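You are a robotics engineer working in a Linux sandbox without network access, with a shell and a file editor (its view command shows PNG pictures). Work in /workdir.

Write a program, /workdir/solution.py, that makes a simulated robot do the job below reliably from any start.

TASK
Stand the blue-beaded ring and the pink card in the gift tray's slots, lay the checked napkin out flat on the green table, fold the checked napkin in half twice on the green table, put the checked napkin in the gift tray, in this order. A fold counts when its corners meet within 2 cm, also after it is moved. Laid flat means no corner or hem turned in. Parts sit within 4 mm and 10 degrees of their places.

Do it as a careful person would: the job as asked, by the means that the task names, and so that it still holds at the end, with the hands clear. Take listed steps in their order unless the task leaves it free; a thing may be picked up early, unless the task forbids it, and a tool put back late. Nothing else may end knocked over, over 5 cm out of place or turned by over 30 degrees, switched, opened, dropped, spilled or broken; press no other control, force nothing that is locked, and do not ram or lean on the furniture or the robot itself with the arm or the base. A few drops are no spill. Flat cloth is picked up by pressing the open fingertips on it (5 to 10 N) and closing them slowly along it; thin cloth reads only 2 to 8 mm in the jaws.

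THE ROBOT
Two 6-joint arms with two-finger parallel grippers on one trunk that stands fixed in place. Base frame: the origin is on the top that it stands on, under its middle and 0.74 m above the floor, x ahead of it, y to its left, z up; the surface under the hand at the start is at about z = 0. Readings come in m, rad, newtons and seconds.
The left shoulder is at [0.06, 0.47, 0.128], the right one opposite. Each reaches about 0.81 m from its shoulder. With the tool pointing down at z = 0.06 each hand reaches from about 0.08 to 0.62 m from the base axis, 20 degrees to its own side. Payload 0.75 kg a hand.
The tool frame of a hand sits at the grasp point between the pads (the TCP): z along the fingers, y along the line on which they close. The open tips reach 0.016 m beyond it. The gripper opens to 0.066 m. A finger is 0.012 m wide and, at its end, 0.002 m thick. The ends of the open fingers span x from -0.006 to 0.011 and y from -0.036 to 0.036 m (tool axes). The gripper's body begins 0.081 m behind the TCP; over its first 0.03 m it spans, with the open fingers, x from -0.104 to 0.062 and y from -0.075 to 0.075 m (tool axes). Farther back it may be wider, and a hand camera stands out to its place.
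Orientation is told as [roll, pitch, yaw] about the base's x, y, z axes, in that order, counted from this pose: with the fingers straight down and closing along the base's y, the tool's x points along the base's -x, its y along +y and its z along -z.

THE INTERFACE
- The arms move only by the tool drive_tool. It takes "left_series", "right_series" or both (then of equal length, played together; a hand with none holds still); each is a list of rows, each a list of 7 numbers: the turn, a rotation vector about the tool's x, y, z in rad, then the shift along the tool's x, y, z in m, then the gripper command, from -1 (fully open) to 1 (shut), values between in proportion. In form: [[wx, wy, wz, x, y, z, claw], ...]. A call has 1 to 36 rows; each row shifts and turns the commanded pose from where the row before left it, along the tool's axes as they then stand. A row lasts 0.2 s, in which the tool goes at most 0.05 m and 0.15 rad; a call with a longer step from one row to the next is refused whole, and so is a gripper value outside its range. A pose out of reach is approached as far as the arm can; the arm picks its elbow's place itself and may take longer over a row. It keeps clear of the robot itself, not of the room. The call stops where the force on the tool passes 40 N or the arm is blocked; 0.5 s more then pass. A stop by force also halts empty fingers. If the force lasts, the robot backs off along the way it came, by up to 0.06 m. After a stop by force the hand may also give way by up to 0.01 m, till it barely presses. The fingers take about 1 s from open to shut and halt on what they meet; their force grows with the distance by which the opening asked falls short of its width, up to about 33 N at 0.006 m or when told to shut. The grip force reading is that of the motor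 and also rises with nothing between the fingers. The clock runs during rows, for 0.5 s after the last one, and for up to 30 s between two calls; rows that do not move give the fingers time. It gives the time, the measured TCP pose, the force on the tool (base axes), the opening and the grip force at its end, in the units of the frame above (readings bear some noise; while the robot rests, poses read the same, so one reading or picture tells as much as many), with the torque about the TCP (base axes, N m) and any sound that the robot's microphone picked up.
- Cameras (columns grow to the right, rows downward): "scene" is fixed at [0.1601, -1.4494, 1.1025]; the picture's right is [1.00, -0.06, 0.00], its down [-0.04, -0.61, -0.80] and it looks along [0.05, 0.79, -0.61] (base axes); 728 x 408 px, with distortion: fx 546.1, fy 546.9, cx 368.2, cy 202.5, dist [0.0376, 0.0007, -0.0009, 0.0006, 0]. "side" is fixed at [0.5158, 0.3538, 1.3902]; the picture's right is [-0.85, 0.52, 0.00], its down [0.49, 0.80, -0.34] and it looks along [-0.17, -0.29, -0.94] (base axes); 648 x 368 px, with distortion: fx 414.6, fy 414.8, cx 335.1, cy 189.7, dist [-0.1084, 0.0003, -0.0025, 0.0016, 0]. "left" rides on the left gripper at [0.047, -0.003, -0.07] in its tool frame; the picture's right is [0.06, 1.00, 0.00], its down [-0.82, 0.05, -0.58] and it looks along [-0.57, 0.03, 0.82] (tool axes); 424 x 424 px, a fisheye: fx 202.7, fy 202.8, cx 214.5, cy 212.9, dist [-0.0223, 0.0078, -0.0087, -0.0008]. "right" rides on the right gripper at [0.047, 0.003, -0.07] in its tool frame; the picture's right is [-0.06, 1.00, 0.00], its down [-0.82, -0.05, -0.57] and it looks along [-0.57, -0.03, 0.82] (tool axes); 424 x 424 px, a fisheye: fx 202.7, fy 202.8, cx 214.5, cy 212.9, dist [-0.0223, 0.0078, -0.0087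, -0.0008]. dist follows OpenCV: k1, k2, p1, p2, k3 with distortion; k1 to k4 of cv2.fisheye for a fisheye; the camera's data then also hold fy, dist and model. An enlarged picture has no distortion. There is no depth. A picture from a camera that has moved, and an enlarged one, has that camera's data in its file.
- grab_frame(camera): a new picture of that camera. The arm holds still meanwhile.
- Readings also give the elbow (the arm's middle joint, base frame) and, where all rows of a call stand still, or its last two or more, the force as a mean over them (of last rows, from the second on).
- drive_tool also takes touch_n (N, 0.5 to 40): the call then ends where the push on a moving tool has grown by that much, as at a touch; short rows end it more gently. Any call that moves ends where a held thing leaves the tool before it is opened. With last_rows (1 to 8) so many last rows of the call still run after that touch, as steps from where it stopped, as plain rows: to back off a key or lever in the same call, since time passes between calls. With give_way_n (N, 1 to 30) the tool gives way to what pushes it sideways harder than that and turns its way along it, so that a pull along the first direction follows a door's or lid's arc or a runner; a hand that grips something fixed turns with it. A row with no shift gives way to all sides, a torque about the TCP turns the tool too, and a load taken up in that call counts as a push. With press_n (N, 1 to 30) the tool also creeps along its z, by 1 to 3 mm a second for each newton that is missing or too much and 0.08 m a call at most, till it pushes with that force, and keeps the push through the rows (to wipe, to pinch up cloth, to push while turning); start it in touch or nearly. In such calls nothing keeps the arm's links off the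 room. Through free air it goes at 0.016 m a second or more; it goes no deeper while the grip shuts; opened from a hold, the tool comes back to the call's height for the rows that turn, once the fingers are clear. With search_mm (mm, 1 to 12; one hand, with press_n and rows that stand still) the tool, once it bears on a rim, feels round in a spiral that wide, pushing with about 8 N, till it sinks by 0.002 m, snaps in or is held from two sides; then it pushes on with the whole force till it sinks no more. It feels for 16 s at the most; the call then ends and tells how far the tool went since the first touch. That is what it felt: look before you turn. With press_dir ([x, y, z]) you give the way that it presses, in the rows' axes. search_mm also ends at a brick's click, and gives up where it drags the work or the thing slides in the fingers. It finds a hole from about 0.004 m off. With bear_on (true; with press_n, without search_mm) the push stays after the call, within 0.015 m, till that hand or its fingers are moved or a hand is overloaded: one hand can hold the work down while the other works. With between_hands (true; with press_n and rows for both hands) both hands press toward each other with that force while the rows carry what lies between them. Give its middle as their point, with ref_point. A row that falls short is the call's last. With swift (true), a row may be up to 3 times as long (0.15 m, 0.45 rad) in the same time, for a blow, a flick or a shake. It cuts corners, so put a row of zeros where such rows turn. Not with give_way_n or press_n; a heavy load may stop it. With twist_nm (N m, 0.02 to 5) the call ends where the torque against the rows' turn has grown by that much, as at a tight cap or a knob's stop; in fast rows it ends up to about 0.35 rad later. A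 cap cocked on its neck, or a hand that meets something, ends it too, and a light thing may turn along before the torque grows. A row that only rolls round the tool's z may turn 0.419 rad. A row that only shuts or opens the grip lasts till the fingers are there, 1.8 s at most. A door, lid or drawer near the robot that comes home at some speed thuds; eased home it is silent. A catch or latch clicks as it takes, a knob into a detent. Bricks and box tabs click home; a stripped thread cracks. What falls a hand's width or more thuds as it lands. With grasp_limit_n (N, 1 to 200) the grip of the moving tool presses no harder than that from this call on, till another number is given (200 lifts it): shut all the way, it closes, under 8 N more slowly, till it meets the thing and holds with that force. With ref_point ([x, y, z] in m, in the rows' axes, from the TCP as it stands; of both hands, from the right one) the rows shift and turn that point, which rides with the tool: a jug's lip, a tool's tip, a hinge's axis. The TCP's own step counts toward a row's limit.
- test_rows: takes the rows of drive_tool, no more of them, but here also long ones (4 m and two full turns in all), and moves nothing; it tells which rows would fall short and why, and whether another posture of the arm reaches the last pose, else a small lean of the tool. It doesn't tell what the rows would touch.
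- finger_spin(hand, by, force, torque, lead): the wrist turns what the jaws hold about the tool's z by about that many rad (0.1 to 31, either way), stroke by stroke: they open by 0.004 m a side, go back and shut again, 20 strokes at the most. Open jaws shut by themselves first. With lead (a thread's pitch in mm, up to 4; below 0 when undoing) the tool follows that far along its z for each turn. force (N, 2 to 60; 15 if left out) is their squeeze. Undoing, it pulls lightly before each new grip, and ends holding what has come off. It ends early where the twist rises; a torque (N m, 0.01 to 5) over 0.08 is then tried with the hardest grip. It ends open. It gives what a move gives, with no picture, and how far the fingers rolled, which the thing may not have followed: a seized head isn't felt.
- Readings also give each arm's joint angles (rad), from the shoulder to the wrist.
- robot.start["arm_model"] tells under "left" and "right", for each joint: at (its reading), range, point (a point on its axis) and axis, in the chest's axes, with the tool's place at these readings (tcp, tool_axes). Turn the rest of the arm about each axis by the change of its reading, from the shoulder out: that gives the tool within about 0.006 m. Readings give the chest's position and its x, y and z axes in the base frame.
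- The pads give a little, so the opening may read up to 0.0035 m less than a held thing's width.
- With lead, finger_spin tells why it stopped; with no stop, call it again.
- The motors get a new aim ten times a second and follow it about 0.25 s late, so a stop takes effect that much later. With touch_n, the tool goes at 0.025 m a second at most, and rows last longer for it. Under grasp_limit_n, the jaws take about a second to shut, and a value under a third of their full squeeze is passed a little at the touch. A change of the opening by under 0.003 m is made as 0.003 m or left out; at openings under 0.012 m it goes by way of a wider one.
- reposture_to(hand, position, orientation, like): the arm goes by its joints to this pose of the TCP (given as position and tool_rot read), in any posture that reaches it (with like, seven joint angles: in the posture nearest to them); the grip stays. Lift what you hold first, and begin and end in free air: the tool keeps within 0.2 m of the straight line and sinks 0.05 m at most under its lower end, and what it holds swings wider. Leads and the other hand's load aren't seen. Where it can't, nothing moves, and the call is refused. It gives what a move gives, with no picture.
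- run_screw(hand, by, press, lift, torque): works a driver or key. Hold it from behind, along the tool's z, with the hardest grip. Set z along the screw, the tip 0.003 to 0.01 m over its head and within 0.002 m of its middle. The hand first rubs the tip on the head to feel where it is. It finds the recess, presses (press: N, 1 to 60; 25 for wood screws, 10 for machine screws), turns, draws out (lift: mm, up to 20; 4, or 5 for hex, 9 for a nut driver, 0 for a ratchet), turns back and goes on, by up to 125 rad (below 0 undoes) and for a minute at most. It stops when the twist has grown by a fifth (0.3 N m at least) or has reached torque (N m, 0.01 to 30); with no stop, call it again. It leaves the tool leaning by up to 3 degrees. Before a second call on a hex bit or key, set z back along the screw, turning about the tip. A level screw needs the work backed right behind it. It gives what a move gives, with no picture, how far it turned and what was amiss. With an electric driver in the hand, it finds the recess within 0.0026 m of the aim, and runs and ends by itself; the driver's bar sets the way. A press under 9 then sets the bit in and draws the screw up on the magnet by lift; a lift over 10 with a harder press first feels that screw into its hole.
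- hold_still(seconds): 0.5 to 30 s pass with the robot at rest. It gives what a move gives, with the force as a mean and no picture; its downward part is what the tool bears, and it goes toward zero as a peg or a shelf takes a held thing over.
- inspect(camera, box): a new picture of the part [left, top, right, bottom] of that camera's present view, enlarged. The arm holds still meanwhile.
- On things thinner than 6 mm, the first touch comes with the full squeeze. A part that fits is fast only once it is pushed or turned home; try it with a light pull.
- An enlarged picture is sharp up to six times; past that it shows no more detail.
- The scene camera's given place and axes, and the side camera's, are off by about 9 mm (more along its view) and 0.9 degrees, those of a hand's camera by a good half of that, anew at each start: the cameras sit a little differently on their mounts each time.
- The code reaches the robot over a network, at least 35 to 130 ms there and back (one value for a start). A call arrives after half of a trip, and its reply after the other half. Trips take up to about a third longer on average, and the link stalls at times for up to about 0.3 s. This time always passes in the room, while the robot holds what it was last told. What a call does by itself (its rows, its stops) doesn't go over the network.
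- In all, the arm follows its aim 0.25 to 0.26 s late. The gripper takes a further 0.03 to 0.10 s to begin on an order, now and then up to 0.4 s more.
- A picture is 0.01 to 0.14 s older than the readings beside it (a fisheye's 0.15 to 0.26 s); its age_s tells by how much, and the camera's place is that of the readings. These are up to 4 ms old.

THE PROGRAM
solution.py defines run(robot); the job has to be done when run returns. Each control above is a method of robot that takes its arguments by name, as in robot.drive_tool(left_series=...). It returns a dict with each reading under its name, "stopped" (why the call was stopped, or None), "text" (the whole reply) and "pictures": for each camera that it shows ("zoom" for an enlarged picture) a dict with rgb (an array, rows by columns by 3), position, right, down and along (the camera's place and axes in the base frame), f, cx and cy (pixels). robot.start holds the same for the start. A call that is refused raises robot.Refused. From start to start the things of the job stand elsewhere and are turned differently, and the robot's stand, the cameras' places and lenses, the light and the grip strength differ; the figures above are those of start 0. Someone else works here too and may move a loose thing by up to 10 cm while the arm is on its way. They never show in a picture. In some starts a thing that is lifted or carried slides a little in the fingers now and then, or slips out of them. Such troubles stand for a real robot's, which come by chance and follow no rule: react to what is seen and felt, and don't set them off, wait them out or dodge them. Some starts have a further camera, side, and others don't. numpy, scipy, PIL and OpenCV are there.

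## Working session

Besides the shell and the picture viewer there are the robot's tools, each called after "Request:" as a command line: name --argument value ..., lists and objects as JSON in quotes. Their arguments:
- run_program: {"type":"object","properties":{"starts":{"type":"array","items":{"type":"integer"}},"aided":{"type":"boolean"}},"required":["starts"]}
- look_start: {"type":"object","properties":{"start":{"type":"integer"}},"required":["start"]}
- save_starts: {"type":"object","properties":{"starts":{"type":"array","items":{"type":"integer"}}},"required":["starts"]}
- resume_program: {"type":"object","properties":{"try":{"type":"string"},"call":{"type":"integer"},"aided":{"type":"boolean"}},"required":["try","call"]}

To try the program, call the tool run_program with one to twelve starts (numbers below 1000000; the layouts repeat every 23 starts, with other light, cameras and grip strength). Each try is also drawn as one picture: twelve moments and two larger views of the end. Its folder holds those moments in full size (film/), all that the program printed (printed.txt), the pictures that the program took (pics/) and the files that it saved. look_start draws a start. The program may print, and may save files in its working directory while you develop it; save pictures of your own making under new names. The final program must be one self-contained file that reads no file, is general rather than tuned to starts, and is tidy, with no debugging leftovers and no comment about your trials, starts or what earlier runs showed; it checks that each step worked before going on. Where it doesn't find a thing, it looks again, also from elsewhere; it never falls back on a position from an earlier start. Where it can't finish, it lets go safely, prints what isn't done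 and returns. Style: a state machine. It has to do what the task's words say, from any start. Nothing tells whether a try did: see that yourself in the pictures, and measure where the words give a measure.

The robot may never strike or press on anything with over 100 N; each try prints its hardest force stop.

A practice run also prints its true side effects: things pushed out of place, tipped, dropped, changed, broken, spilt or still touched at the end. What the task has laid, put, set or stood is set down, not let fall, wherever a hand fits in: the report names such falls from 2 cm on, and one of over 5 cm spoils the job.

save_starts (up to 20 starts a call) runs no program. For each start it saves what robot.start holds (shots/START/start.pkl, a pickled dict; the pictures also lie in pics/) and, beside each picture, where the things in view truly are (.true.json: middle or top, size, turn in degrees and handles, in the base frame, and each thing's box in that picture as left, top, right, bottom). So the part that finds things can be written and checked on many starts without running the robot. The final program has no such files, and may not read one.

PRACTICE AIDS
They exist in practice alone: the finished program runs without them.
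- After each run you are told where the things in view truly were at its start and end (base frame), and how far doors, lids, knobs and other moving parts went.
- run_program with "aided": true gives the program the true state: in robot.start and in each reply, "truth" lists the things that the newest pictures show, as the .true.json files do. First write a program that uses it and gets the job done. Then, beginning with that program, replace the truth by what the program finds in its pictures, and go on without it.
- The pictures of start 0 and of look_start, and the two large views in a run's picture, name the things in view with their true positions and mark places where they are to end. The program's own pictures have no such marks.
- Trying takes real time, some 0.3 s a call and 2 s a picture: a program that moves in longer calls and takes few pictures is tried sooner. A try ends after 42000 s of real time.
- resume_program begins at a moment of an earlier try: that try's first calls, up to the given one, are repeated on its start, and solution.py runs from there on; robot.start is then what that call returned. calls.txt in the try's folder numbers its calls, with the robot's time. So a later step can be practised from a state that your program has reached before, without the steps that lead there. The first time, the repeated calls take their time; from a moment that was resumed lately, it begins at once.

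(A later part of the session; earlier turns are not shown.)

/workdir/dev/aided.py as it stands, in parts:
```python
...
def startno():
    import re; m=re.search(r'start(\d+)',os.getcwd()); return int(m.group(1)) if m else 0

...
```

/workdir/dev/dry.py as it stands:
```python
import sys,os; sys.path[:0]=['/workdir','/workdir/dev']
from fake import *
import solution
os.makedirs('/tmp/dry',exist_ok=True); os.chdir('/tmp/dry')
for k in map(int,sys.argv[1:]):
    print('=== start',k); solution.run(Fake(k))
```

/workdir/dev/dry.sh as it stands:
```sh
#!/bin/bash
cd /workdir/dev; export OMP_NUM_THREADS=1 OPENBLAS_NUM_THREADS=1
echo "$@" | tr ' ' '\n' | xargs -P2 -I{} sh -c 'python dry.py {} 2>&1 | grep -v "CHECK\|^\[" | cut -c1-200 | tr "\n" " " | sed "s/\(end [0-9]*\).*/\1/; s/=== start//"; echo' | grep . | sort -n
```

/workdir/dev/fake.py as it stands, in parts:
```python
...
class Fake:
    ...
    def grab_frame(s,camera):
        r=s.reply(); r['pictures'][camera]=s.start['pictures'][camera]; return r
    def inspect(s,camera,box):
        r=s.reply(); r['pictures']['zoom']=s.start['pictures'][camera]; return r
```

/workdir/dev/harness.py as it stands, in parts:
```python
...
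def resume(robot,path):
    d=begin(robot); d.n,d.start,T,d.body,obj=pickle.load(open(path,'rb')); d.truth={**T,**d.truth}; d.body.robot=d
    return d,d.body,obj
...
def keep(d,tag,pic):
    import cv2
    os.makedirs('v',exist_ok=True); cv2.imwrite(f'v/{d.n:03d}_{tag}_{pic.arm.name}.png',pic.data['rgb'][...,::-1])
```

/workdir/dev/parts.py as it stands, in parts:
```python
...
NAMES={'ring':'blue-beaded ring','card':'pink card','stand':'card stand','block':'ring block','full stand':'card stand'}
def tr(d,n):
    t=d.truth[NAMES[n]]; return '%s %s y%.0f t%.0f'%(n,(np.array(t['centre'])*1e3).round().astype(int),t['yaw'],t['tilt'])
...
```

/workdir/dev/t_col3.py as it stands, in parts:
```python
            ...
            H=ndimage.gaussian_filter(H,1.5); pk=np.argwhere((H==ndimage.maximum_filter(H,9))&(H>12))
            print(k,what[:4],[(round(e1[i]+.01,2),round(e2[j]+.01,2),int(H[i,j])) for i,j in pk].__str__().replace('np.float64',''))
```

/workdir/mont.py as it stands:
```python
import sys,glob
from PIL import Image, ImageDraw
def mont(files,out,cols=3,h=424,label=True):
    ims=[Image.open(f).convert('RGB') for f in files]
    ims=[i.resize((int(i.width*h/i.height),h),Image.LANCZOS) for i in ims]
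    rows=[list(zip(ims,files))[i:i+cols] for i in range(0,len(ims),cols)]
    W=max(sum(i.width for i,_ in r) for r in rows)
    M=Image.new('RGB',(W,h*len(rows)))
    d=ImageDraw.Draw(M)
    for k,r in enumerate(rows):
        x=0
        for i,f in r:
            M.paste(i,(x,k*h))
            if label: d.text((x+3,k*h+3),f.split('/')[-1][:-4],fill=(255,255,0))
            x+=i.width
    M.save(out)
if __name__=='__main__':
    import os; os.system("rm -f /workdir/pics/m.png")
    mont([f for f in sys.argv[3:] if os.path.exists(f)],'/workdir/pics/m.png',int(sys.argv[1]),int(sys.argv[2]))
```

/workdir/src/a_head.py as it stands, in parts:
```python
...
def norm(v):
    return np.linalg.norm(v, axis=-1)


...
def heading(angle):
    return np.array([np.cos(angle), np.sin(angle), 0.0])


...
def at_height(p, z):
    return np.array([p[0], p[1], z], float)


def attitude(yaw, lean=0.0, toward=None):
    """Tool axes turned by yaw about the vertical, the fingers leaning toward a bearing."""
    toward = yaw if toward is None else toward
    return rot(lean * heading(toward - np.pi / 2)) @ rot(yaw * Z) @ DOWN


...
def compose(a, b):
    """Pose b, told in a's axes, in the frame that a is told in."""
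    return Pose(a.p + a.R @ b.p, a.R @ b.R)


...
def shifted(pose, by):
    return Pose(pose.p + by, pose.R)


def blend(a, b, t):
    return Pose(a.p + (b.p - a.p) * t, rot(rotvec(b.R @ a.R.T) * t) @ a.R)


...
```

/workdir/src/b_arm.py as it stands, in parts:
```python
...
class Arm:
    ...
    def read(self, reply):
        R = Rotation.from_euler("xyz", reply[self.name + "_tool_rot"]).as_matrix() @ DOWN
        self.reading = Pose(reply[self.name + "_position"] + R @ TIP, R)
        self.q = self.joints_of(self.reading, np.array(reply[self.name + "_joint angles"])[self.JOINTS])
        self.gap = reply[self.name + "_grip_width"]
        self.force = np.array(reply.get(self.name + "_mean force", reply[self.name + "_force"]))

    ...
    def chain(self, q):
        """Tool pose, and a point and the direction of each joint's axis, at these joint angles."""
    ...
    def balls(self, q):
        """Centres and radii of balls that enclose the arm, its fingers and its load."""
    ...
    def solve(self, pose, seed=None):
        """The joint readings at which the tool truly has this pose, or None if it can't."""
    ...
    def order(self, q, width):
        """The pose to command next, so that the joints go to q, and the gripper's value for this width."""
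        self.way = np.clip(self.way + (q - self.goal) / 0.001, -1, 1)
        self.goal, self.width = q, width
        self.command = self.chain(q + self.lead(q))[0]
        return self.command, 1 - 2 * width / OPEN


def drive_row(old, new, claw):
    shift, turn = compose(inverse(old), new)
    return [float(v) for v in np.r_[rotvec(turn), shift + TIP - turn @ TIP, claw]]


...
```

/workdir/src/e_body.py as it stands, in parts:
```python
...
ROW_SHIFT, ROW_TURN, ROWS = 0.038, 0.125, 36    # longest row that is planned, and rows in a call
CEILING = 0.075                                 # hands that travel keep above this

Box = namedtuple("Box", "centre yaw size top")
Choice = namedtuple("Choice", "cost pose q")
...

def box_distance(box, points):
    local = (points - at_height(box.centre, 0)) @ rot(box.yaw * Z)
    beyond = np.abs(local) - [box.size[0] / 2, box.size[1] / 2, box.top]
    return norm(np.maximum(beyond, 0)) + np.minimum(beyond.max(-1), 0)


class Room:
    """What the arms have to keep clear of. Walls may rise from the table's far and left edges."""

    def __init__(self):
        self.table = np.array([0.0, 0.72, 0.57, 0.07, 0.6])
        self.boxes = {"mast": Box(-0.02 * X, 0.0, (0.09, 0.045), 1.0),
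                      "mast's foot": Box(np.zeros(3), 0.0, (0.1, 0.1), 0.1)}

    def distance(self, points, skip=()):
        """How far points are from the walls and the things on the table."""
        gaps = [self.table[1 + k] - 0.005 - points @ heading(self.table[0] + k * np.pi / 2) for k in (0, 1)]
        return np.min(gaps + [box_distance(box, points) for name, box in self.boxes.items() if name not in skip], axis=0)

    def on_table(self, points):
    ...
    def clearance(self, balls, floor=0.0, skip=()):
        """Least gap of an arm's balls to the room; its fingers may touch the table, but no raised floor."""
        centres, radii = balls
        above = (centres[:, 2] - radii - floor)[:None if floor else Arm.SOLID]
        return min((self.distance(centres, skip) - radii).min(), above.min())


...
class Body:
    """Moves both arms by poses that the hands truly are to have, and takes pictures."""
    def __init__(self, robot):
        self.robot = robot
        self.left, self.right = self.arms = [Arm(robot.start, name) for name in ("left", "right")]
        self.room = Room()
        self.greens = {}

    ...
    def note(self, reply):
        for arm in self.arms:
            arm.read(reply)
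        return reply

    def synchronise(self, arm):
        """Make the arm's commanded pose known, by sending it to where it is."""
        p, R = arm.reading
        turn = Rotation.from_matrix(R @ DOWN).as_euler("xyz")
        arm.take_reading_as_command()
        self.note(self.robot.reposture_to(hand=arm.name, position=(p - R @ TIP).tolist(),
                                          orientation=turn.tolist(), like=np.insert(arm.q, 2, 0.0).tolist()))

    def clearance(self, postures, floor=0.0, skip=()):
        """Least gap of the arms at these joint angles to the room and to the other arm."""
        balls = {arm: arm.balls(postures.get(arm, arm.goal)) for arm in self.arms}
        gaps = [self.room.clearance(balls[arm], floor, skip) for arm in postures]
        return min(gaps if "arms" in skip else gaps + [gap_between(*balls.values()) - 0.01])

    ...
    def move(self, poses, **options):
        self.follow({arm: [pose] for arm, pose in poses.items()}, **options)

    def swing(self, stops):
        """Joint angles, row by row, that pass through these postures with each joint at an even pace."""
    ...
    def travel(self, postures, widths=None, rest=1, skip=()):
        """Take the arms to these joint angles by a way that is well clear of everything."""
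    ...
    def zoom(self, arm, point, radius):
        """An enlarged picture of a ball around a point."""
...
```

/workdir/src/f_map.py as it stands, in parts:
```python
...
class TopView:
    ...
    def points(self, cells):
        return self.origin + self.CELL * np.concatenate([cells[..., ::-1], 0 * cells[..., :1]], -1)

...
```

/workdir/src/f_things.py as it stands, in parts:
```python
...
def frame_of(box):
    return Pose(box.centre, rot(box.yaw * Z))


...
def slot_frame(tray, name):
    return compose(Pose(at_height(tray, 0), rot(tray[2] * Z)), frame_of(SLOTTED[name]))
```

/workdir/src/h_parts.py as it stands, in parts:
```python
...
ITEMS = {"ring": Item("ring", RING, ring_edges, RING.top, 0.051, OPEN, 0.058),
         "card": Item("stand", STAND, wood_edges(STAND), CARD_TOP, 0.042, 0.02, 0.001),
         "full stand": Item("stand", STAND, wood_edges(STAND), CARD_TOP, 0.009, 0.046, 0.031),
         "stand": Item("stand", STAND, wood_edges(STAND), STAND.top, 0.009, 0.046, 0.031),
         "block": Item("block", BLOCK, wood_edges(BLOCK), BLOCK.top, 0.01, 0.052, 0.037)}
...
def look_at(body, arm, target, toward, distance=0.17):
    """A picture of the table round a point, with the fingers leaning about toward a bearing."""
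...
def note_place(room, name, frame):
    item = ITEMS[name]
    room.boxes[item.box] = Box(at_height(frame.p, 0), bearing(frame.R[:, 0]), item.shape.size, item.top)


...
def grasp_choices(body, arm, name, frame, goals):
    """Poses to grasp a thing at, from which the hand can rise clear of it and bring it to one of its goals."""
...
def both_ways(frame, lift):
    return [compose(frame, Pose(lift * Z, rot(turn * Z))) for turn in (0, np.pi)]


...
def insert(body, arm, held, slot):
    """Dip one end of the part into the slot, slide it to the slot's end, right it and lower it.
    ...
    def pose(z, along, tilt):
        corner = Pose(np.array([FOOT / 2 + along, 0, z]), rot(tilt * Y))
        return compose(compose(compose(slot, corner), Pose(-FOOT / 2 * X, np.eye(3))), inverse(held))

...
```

View /workdir/pics/m.png

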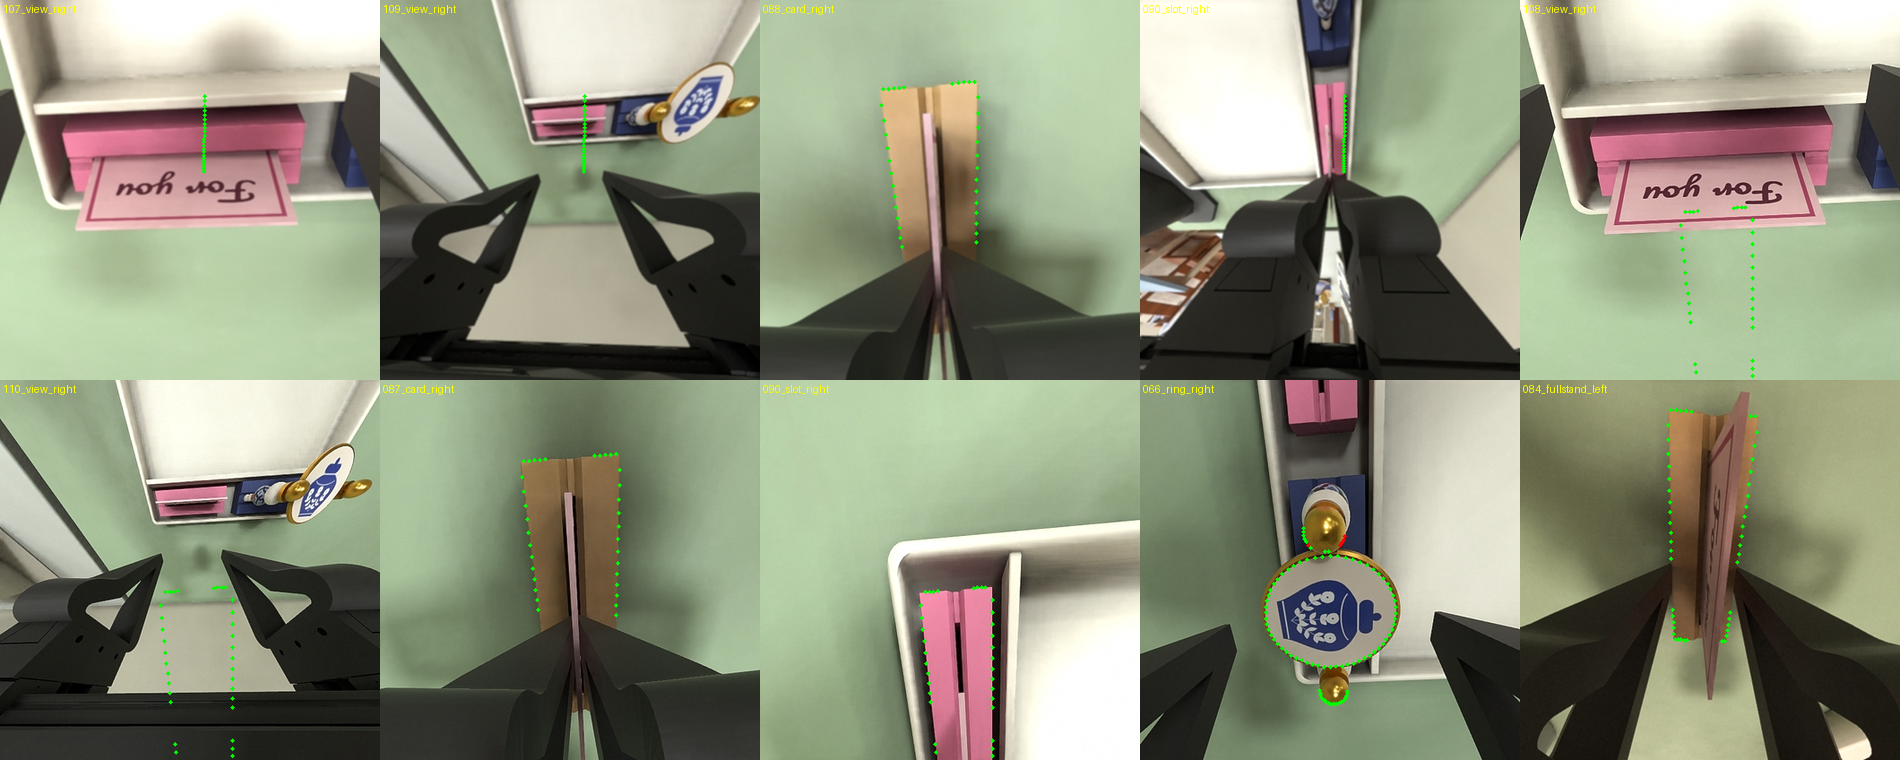

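```bash
cd /workdir; grep -B1 -A3 "82 fit" runs/026_start11/out.txt | cut -c1-150; cat > solution.py <<'E'
import sys; sys.path.insert(0,'/workdir/dev')
from parts import *
@guarded
def run(robot):
    s=startno()
    d,b,tray=resume(robot,f'/workdir/runs/026_start{s}/'+('ring' if s==0 else 'boot')+'.pkl'); L,R=b.arms; room=b.room
    b.note(robot.start)
    for a in b.arms: a.width=a.gap; b.synchronise(a)
    arm=R if s==0 else L
    if s==0:
        d.inspect(camera='scene',box=[300,100,500,300]); print(tr(d,'ring'))
        q=grasp_choices(b,R,'ring',frame_of(room.boxes['ring']),both_ways(slot_frame(tray,'ring'),0.013))[0].q
        b.travel({L:L.parked}); d.inspect(camera='scene',box=[300,100,500,300]); print('left away',tr(d,'ring'))
        rows=b.swing([{R:R.goal},{R:q}])
        for k in range(0,len(rows),5):
            b.run({R:[r[R] for r in rows[k:k+5]]}); d.inspect(camera='scene',box=[300,100,500,300]); print(R.pose.p,tr(d,'ring'))
    else:
        b.move({L:shifted(L.aim,0.06*Z)},skip=['ring'])
    room.boxes.pop('ring'); d.grab_frame(camera='scene'); c=np.array(d.truth[NAMES['ring']]['centre']); out=[]
    for t in (0,1.5,3,4.5):
        for p in look_at(b,arm,c,t):
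            z=b.zoom(arm,c,0.075); keep(d,'z',z); out+=[(arm.name,x.data,x.q,x.width) for x in (p,z)]
    print(d.truth[NAMES['ring']])
    b.robot=None; pickle.dump((b,out,d.truth),open('lying.pkl','wb')); b.robot=d
    if s==0: return
    rng=np.random.default_rng(0); res=[]
    b.travel({L:L.solve(Pose(np.array([0.28,0.3,0.14]),attitude(-0.6))),R:R.parked})
    while len(res)<260:
        r,be,z,yaw,lean=rng.uniform([0.11,-2.0,0.005,-2.6,-0.5],[0.22,0.2,0.06,2.6,0.5])
        P=Pose(at_height(L.shoulder,z)+r*heading(be),attitude(be+yaw,lean)); V=Pose(at_height(L.shoulder,z+0.03)+0.3*heading(be),P.R)
        q=L.solve(P)
        if q is None or L.solve(V) is None: continue
        P,V=(L.chain(L.solve(x))[0] for x in (P,V)); w=float(rng.choice([-1,0.3])); M=blend(L.command,V,0.5)
        try: t=robot.test_rows(left_series=[drive_row(L.command,M,w),drive_row(M,V,w),drive_row(V,P,w)])['text']
        except robot.Refused as e: t='refused '+str(e)
        res.append((q,w,t))
    pickle.dump(res,open('reach.pkl','wb'))
E
```

```text
 81 gripped 0.0302 lean 8
 82 fit l full stand [ 0.2 -0.7 -0.6] [-0.   0.   0.4] q0.85 m0.15 | full stand [167 298  13] y-78 t0
 84 fit l full stand [ 10.5   1.3 -15.9] [ 0.3  0.5 -0.3] q0.89 m0.08 | full stand [273  -3  13] y-135 t0
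 86 down [267.7  -1.8   0.2] [-0.  -0.1 44.6]
CHECKPOINT card call 88 t 147.3 real 464
```

Request:
resume_program --try "026_start0" --call 49 --aided true

```text
start 0: the program ran to its end; ended at 110 s after 26 calls; force stops 0; side effects: none; picture: runs/027_start0/film.png
truly, at the start (base frame, m): blue-beaded ring middle [0.344, 0.049, 0.038], turned 157.0 degrees; pink card middle [0.259, 0.402, 0.038], turned -91.0 degrees; checked napkin middle [0.381, 0.286, 0.021], its own corners [[0.273, 0.307, 0.006], [0.342, 0.221, 0.001], [0.334, 0.231, 0.017], [0.461, 0.41, 0.001]], 25% lying open; green table top [0.33, -0.045, 0.0], turned -90.0 degrees; gift tray top [0.305, -0.38, 0.005], turned -90.0 degrees; ring block middle [0.322, 0.143, 0.015], turned -116.0 degrees; card stand middle [0.26, 0.402, 0.013], turned -91.0 degrees; gift tray middle [0.33, -0.38, 0.016], turned -90.0 degrees
truly, at the end (base frame, m): blue-beaded ring middle [0.199, -0.138, 0.018], turned 115.0 degrees; pink card middle [0.259, 0.402, 0.038], turned -91.0 degrees; checked napkin middle [0.381, 0.286, 0.021], its own corners [[0.273, 0.307, 0.006], [0.342, 0.221, 0.001], [0.334, 0.231, 0.017], [0.461, 0.41, 0.001]], 25% lying open; green table top [0.33, -0.045, 0.0], turned -90.0 degrees; gift tray top [0.305, -0.38, 0.005], turned -90.0 degrees; card stand middle [0.26, 0.402, 0.013], turned -91.0 degrees; ring block middle [0.322, 0.143, 0.015], turned -116.0 degrees; gift tray middle [0.33, -0.38, 0.016], turned -90.0 degrees
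```

Request:
resume_program --try "026_start8" --call 35 --aided true

```text
start 8: the program ran to its end; ended at 61 s after 5 calls; force stops 0; side effects: none; picture: runs/028_start8/film.png
truly, at the start (base frame, m): blue-beaded ring middle [0.132, 0.288, 0.038], turned -132.0 degrees; pink card middle [0.243, 0.39, 0.038], turned -93.0 degrees; checked napkin middle [0.349, 0.3, 0.021], its own corners [[0.257, 0.347, 0.001], [0.293, 0.229, 0.001], [0.301, 0.239, 0.002], [0.465, 0.389, 0.003]], 23% lying open; green table top [0.33, 0.005, 0.0], turned -90.0 degrees; gift tray top [0.305, -0.33, 0.005], turned -90.0 degrees; card stand middle [0.244, 0.39, 0.013], turned -93.0 degrees; ring block middle [0.21, 0.275, 0.015], turned -90.0 degrees; gift tray middle [0.33, -0.33, 0.016], turned -90.0 degrees
truly, at the end (base frame, m): blue-beaded ring middle [0.168, 0.207, 0.024], turned -104.0 degrees; pink card middle [0.243, 0.39, 0.038], turned -93.0 degrees; checked napkin middle [0.349, 0.3, 0.021], its own corners [[0.257, 0.347, 0.001], [0.293, 0.229, 0.001], [0.301, 0.239, 0.002], [0.465, 0.389, 0.003]], 23% lying open; green table top [0.33, 0.005, 0.0], turned -90.0 degrees; gift tray top [0.305, -0.33, 0.005], turned -90.0 degrees; ring block middle [0.211, 0.276, 0.015], turned -90.0 degrees; card stand middle [0.244, 0.39, 0.013], turned -93.0 degrees; gift tray middle [0.33, -0.33, 0.016], turned -90.0 degrees; fretwork pane middle [0.142, -0.7, 0.053], turned 0.0 degrees; fretwork pane middle [0.142, -0.75, 0.053], turned 0.0 degrees
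```

```bash
cd /workdir; cut -c1-220 runs/027_start0/out.txt; cut -c1-220 runs/028_start8/out.txt;  python mont.py 4 400 runs/027_start0/v/*
```

```text
ring [257 -51  38] y135 t0
left away ring [257 -51  38] y135 t0
[ 0.3709 -0.3326  0.2085] ring [257 -51  38] y135 t0
[ 0.3569 -0.2032  0.167 ] ring [257 -51  38] y135 t0
[ 0.2836 -0.0792  0.1131] ring [ 209 -116   31] y119 t86
[ 0.262  -0.0563  0.1009] ring [ 199 -138   18] y115 t67
{'name': 'blue-beaded ring', 'centre': [0.199, -0.138, 0.018], 'size': [0.088, 0.058, 0.076], 'yaw': 115.0, 'tilt': 67, 'foot_top_z': [-0.023, 0.06]}
FAIL Refused('-1.003030303030303 is not a number from -1 to 1') _answer:53<call:67<call:15<play:103<run:128<travel:180<look_at:27<run:21
```

View /workdir/pics/m.png

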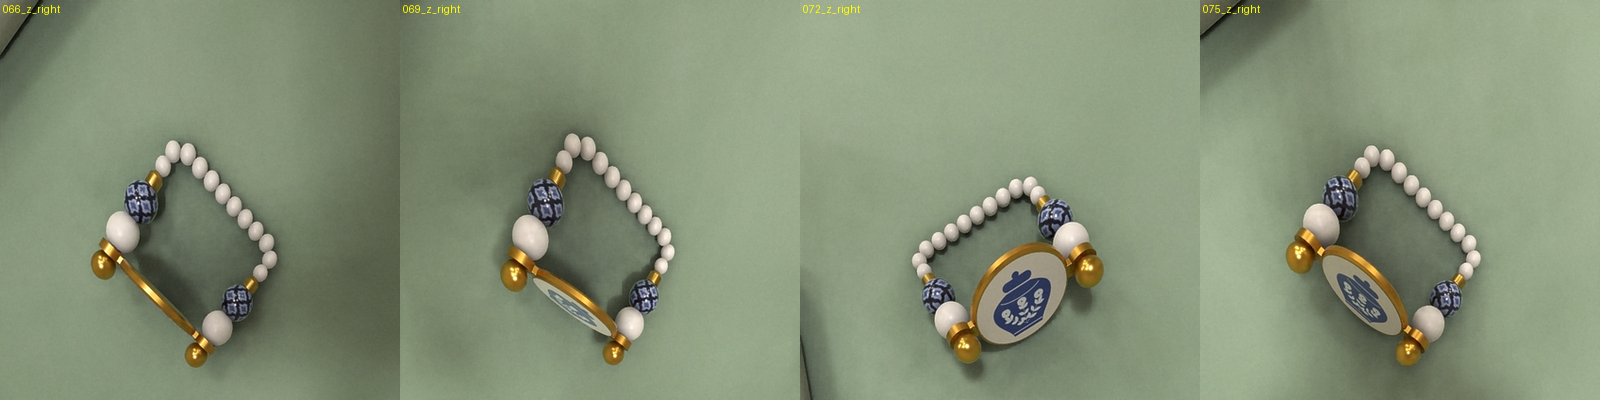

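```bash
cd /workdir; sed -i 's/return self.command, 1 - 2 \* width \/ OPEN/return self.command, np.clip(1 - 2 * width \/ OPEN, -1, 1)/' src/b_arm.py; grep -n "width / OPEN" src/b_arm.py
```

```text
170:        return self.command, np.clip(1 - 2 * width / OPEN, -1, 1)
```

Request:
resume_program --try "026_start8" --call 35 --aided true

```text
start 8: the program ran to its end; ended at 88 s after 277 calls; force stops 0; side effects: none; picture: runs/029_start8/film.png
truly, at the start (base frame, m): blue-beaded ring middle [0.132, 0.288, 0.038], turned -132.0 degrees; pink card middle [0.243, 0.39, 0.038], turned -93.0 degrees; checked napkin middle [0.349, 0.3, 0.021], its own corners [[0.257, 0.347, 0.001], [0.293, 0.229, 0.001], [0.301, 0.239, 0.002], [0.465, 0.389, 0.003]], 23% lying open; green table top [0.33, 0.005, 0.0], turned -90.0 degrees; gift tray top [0.305, -0.33, 0.005], turned -90.0 degrees; card stand middle [0.244, 0.39, 0.013], turned -93.0 degrees; ring block middle [0.21, 0.275, 0.015], turned -90.0 degrees; gift tray middle [0.33, -0.33, 0.016], turned -90.0 degrees
truly, at the end (base frame, m): blue-beaded ring middle [0.168, 0.207, 0.024], turned -104.0 degrees; pink card middle [0.243, 0.39, 0.038], turned -93.0 degrees; checked napkin middle [0.349, 0.3, 0.021], its own corners [[0.257, 0.347, 0.001], [0.293, 0.229, 0.001], [0.301, 0.239, 0.002], [0.465, 0.389, 0.003]], 23% lying open; green table top [0.33, 0.005, 0.0], turned -90.0 degrees; gift tray top [0.305, -0.33, 0.005], turned -90.0 degrees; ring block middle [0.211, 0.276, 0.015], turned -90.0 degrees; card stand middle [0.244, 0.39, 0.013], turned -93.0 degrees; gift tray middle [0.33, -0.33, 0.016], turned -90.0 degrees; fretwork pane middle [0.142, -0.7, 0.053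], turned 0.0 degrees; fretwork pane middle [0.142, -0.75, 0.053], turned 0.0 degrees
```

```bash
cd /workdir; cut -c1-220 runs/029_start8/out.txt;  python mont.py 4 400 runs/029_start8/v/*; python - <<'E'
import sys,pickle,re,collections; sys.path.insert(0,'dev')
from parts import *
res=pickle.load(open('runs/029_start8/reach.pkl','rb'))
print(collections.Counter(re.sub(r'[-\d.]{3,}','#',t)[:150] for q,w,t in res).most_common(12))
E
```

```text
{'name': 'blue-beaded ring', 'centre': [0.168, 0.207, 0.024], 'size': [0.088, 0.058, 0.076], 'yaw': -104.0, 'tilt': 78, 'foot_top_z': [-0.025, 0.073]}
[('every row is in reach', 135), ("left hand would fall short: row 3 (row 3: the arm would meet the robot's body; short by # m and # rad; no clear posture reaches the last pose from her", 112), ('left hand would fall short: row 2, 3 (row 2: joint 6 at its end (1 is at the shoulder); short by # m and # rad; another posture of the arm reaches the', 9), ('left hand would fall short: row 2, 3 (row 2: joint 6 at its end (1 is at the shoulder); short by # m and # rad; no clear posture reaches the last pose', 4)]
```

View /workdir/pics/m.png

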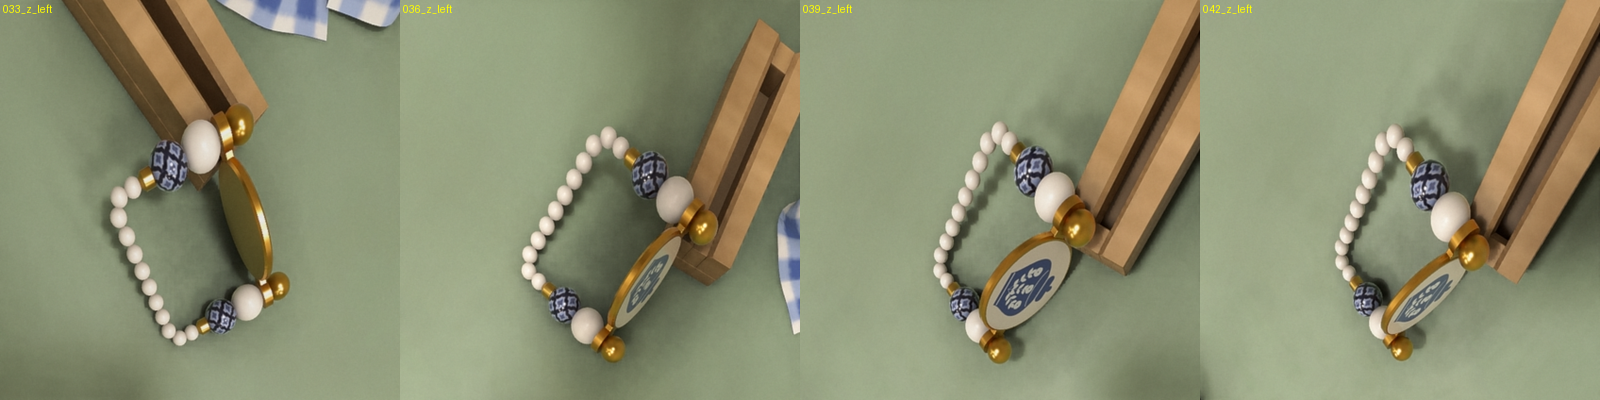

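```bash
cd /workdir; cat > /tmp/t.py <<'E'
import sys,pickle,re,collections; sys.path.insert(0,'dev')
from parts import *
res=[r for r in pickle.load(open('runs/029_start8/reach.pkl','rb')) if 'joint 6' not in r[2]]
b,out,T=pickle.load(open('runs/029_start8/lying.pkl','rb')); L=b.left
bad=np.array(['body' in t for q,w,t in res]); print(L.points[:2])
def gaps(half,top,cyl):
    G=[]
    for q,w,t in res:
        L.width=(1-w)/2*OPEN; e=L.errors; L.errors=0*e; c,r=L.balls(q); L.errors=e
        c,r=c[10:],r[10:]; v=c-at_height(L.points[0],0)
        if cyl: bey=np.c_[norm(v[:,:2])-half,v[:,2]-top]; d=norm(np.maximum(bey,0))+np.minimum(bey.max(1),0)
        else: d=box_distance(Box(L.points[0],0,(2*half,2*half),top),c)
        G.append((d-r).min())
    return np.array(G)
for cyl in(1,0):
  for half in(0.06,0.1):
    for top in(0.03,0.07,0.11,0.15,0.2):
        G=gaps(half,top,cyl); th=G[bad].max(); print(cyl,half,top,'thr %.3f'%th,'lost',(G[~bad]<th).sum(),'of',(~bad).sum())
P=np.array([L.chain(q)[0].p-L.points[0] for q,w,t in res]); r=norm(P[:,:2])
for lo in np.arange(0.11,0.22,0.015): m=(r>lo)&(r<lo+0.015); print(round(lo,3),bad[m].sum(),m.sum())
E
python /tmp/t.py
```

```text
[[0.0598 0.4701 0.0798]
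 [0.0598 0.4701 0.1278]]
1 0.06 0.03 thr 0.077 lost 29 of 135
1 0.06 0.07 thr 0.060 lost 26 of 135
1 0.06 0.11 thr 0.046 lost 27 of 135
1 0.06 0.15 thr 0.044 lost 43 of 135
1 0.06 0.2 thr 0.044 lost 44 of 135
1 0.1 0.03 thr 0.042 lost 26 of 135
1 0.1 0.07 thr 0.022 lost 20 of 135
1 0.1 0.11 thr 0.011 lost 31 of 135
1 0.1 0.15 thr 0.004 lost 43 of 135
1 0.1 0.2 thr 0.004 lost 44 of 135
0 0.06 0.03 thr 0.075 lost 54 of 135
0 0.06 0.07 thr 0.058 lost 47 of 135
0 0.06 0.11 thr 0.039 lost 39 of 135
0 0.06 0.15 thr 0.039 lost 47 of 135
0 0.06 0.2 thr 0.039 lost 49 of 135
0 0.1 0.03 thr 0.039 lost 55 of 135
0 0.1 0.07 thr 0.021 lost 57 of 135
0 0.1 0.11 thr 0.007 lost 53 of 135
0 0.1 0.15 thr -0.001 lost 57 of 135
0 0.1 0.2 thr -0.001 lost 59 of 135
0.11 28 28
0.125 29 32
0.14 31 44
0.155 16 27
0.17 5 30
0.185 3 36
0.2 0 36
0.215 0 14
```

```bash
cd /workdir; cat > /tmp/t.py <<'E'
import sys,pickle,re,collections; sys.path.insert(0,'dev')
from parts import *
res=[r for r in pickle.load(open('runs/029_start8/reach.pkl','rb')) if 'joint 6' not in r[2]]
b,out,T=pickle.load(open('runs/029_start8/lying.pkl','rb')); L=b.left; L.errors*=0
bad=np.array(['body' in t for q,w,t in res])
B=[];Q=[]
for q,w,t in res:
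    L.width=(1-w)/2*OPEN; c,r=L.balls(q); B.append(np.c_[c-at_height(L.points[0],0),r]); Q.append(q)
B=np.array(B); Q=np.array(Q); o=[]
for R in np.arange(0.02,0.13,0.01):
  for top in np.arange(0.0,0.2,0.01):
    for nm,sl in(('all',slice(10,None)),('solid',slice(10,16)),('fing',slice(16,None)),('cam',slice(10,11))):
        v=B[:,sl]; bey=np.stack([norm(v[...,:2])-R,v[...,2]-top],-1); G=(norm(np.maximum(bey,0))+np.minimum(bey.max(-1),0)-v[...,3]).min(1)
        th=G[bad].max(); o.append(((G[~bad]<th).sum(),nm,round(R,2),round(top,2),th.round(3)))
print(sorted(o)[:8])
from scipy.optimize import minimize
# which variable explains best
for j in range(6): 
    s=np.argsort(Q[:,j]); acc=max(max((bad[s][:k].sum()+(~bad[s][k:]).sum()),((~bad[s][:k]).sum()+bad[s][k:].sum())) for k in range(len(s))); print('q',j,acc/len(s))
for j in range(8,22):
    x=norm(B[:,j,:2]); s=np.argsort(x); a=[(bad[s][:k].sum()+(~bad[s][k:]).sum()) for k in range(len(s))]; print(j,round(max(a)/len(s),2),x[s][np.argmax(a)].round(3),end=' | ')
E
python /tmp/t.py | sed 's/np.float64//g; s/np.int64//g'
```

```text
[((12), 'all', (0.12), (0.08), (0.0)), ((15), 'all', (0.11), (0.07), (0.013)), ((15), 'all', (0.12), (0.07), (0.005)), ((18), 'all', (0.11), (0.08), (0.01)), ((19), 'all', (0.1), (0.06), (0.027)), ((20), 'all', (0.1), (0.07), (0.022)), ((20), 'all', (0.11), (0.06), (0.019)), ((21), 'all', (0.09), (0.06), (0.035))]
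q 0 0.582995951417004
q 1 0.7773279352226721
q 2 0.8380566801619433
q 3 0.582995951417004
q 4 0.5506072874493927
q 5 0.5870445344129555
8 0.81 0.116 | 9 0.83 0.172 | 10 0.74 0.15 | 11 0.74 0.213 | 12 0.85 0.173 | 13 0.75 0.121 | 14 0.73 0.209 | 15 0.88 0.168 | 16 0.76 0.141 | 17 0.75 0.147 | 18 0.78 0.159 | 19 0.76 0.17 | 20 0.78 0.159 | 21 0.8 0.162 | 
```

```bash
cd /workdir; python - <<'E'
p='src/e_body.py'; s=open(p).read()
s=s.replace('''    def __init__(self):
        self.table =''','''    def __init__(self, shoulders):
        self.shoulders = shoulders
        self.table =''')
s=s.replace('''for k in (0, 1)]
        return np.min(''','''for k in (0, 1)]
        gaps += [outside(np.stack([norm((points - p)[..., :2]), points[..., 2]], -1) - ARM_BASE) for p in self.shoulders]
        return np.min(''')
s=s.replace('''def box_distance(box, points):
    local = (points - at_height(box.centre, 0)) @ rot(box.yaw * Z)
    beyond = np.abs(local) - [box.size[0] / 2, box.size[1] / 2, box.top]
    return norm(np.maximum(beyond, 0)) + np.minimum(beyond.max(-1), 0)
''','''def outside(beyond):
    """Distance from a solid, given how far a point lies beyond its faces."""
    return norm(np.maximum(beyond, 0)) + np.minimum(beyond.max(-1), 0)


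def box_distance(box, points):
    local = (points - at_height(box.centre, 0)) @ rot(box.yaw * Z)
    return outside(np.abs(local) - [box.size[0] / 2, box.size[1] / 2, box.top])
''')
s=s.replace('''self.room = Room()''','''self.room = Room([arm.shoulder for arm in self.arms])''')
s=s.replace('''keep above this
''','''keep above this
ARM_BASE = np.array([0.119, 0.08])              # radius and height of the room that an arm's base takes
''')
open(p,'w').write(s)
E
cp runs/026_start0/solution.py solution.py; dev/dry.sh $(seq 0 22) | tr '\n' ';'
```

```text
 0 end 143; 1 end 138; 2 end 142; 3 FAIL Trouble("the full stand is out of the left hand's reach") take:112<bring:213<run:12 ; 4 end 139; 5 end 133; 6 end 139; 7 end 137; 8 end 147; 9 end 141; 10 end 147; 11 end 140; 12 FAIL Trouble("the full stand is out of the left hand's reach") take:112<bring:213<run:12 ; 13 end 137; 14 end 142; 15 end 137; 16 FAIL Trouble("the full stand is out of the left hand's reach") take:112<bring:213<run:12 ; 17 end 137; 18 FAIL Trouble("the ring is out of the left hand's reach") take:112<bring:213<run:7 ; 19 end 133; 20 FAIL Trouble("the full stand is out of the left hand's reach") take:112<bring:213<run:12 ; 21 FAIL Trouble("the full stand is out of the left hand's reach") take:112<bring:213<run:12 ; 22 end 139;
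```

```bash
cd /workdir/dev; cat > /tmp/t.py <<'E'
import sys,os; sys.path[:0]=['/workdir','/workdir/dev']
from fake import *
from parts import *
os.chdir('/tmp/dry')
for k,name in((18,'ring'),(3,'full stand'),(12,'full stand'),(16,'full stand'),(20,'full stand'),(21,'full stand')):
    sys.stdout=open('/dev/null','w'); f=Fake(k); b=Body(f); f.body=b; L=b.left; room=b.room; T={t['name']:t for t in f.start['truth'] if 'centre' in t or t['name']=='green table'}
    t=T['green table']['top']; room.table=np.array([0,0.745,t[1]+0.62,0.08,0.62-t[1]])
    for n in('ring','full stand','block')[name!='ring':]:
        t=T[NAMES[n]]; note_place(room,n,Pose(np.array(t['centre']),rot(np.radians(t['yaw'])*Z)))
    sys.stdout=sys.__stdout__
    item=ITEMS[name]; frame=frame_of(room.boxes[item.box]); L.width=min(item.opening,0.042 if name!='ring' else 1); o=[]
    for turn,lean,ask,off,h in itertools.product((0,np.pi),np.arange(-0.9,0.91,0.15),(0,0.25,-0.25,0.45,-0.45) if name=='ring' else[0],[0] if name=='ring' else(0,0.03,-0.03),(0.036,0.051) if name=='ring' else(0.009,0.014)):
        g=compose(frame,Pose(np.array([off,0,h]),attitude(turn+ask,lean))); m=[]
        for z in(h,item.top+0.02):
            q=L.solve(Pose(at_height(g.p,z),g.R))
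            m.append(-1 if q is None else room.clearance(L.balls(q),skip=[item.box]))
        o.append((round(min(m)*1e3,1),round(turn),round(lean,2),ask,off,h))
    print(k,norm((frame.p-L.shoulder)[:2]).round(3),[x for x in sorted(o)[::-1][:4]], 'upright',max(x for x in o if abs(x[2])<0.35))
E
python /tmp/t.py 2>&1 | sed 's/np.float64//g; s/np.int64//g; s/[()]//g'
```

```text
18 0.146 [0.4, 3, -0.9, -0.45, 0, 0.051, 0.4, 3, -0.9, -0.45, 0, 0.036, -0.6, 0, 0.9, -0.45, 0, 0.051, -0.6, 0, 0.9, -0.45, 0, 0.036] upright -52.7, 3, -0.3, -0.45, 0, 0.051
3 0.156 [19.2, 0, -0.45, 0, 0.03, 0.014, 19.2, 0, -0.45, 0, 0.03, 0.009, 12.4, 3, 0.45, 0, 0.03, 0.014, 12.4, 3, 0.45, 0, 0.03, 0.009] upright 12.3, 0, -0.3, 0, 0.03, 0.014
12 0.141 [14.8, 3, 0.75, 0, 0.03, 0.014, 14.8, 3, 0.75, 0, 0.03, 0.009, 11.9, 3, 0.6, 0, 0.03, 0.014, 11.9, 3, 0.6, 0, 0.03, 0.009] upright 4.7, 0, -0.3, 0, 0.03, 0.014
16 0.132 [-9.7, 3, -0.9, 0, -0.03, 0.014, -9.8, 3, -0.75, 0, -0.03, 0.014, -9.8, 3, -0.75, 0, -0.03, 0.009, -9.8, 0, 0.9, 0, -0.03, 0.014] upright -24.6, 3, 0.0, 0, -0.03, 0.014
20 0.151 [-3.2, 0, 0.9, 0, -0.03, 0.014, -3.2, 0, 0.9, 0, -0.03, 0.009, -3.3, 3, -0.75, 0, -0.03, 0.014, -3.3, 3, -0.75, 0, -0.03, 0.009] upright -16.6, 3, -0.3, 0, -0.03, 0.014
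21 0.155 [-0.8, 3, 0.9, 0, 0.03, 0.014, -0.9, 0, -0.75, 0, 0.03, 0.014, -3.4, 3, 0.9, 0, 0.03, 0.009, -3.4, 3, -0.75, 0, -0.03, 0.014] upright -15.5, 3, -0.3, 0, -0.03, 0.014
```

```bash
cd /workdir; ls runs/026_start18/pics | head -30 | tr '\n' ' '; python mont.py 3 420 runs/026_start18/film/11*.png runs/026_start20/film/11*.png runs/026_start3/film/11*.png runs/026_start18/pics/000_s*.png shots/16/pics/000_side.png shots/21/pics/000_side.png 2>&1 | tail -1
```

```text
000_left.json 000_left.png 000_right.json 000_right.png 000_scene.json 000_scene.png 000_side.json 000_side.png 004_left.json 004_left.png 005_right.json 005_right.png 008_left.json 008_left.png 009_right.json 009_right.png 012_left.json 012_left.png 013_right.json 013_right.png 015_left.json 015_left.png 016_right.json 016_right.png 019_left.json 019_left.png 020_right.json 020_right.png 022_left.json 022_left.png 
```

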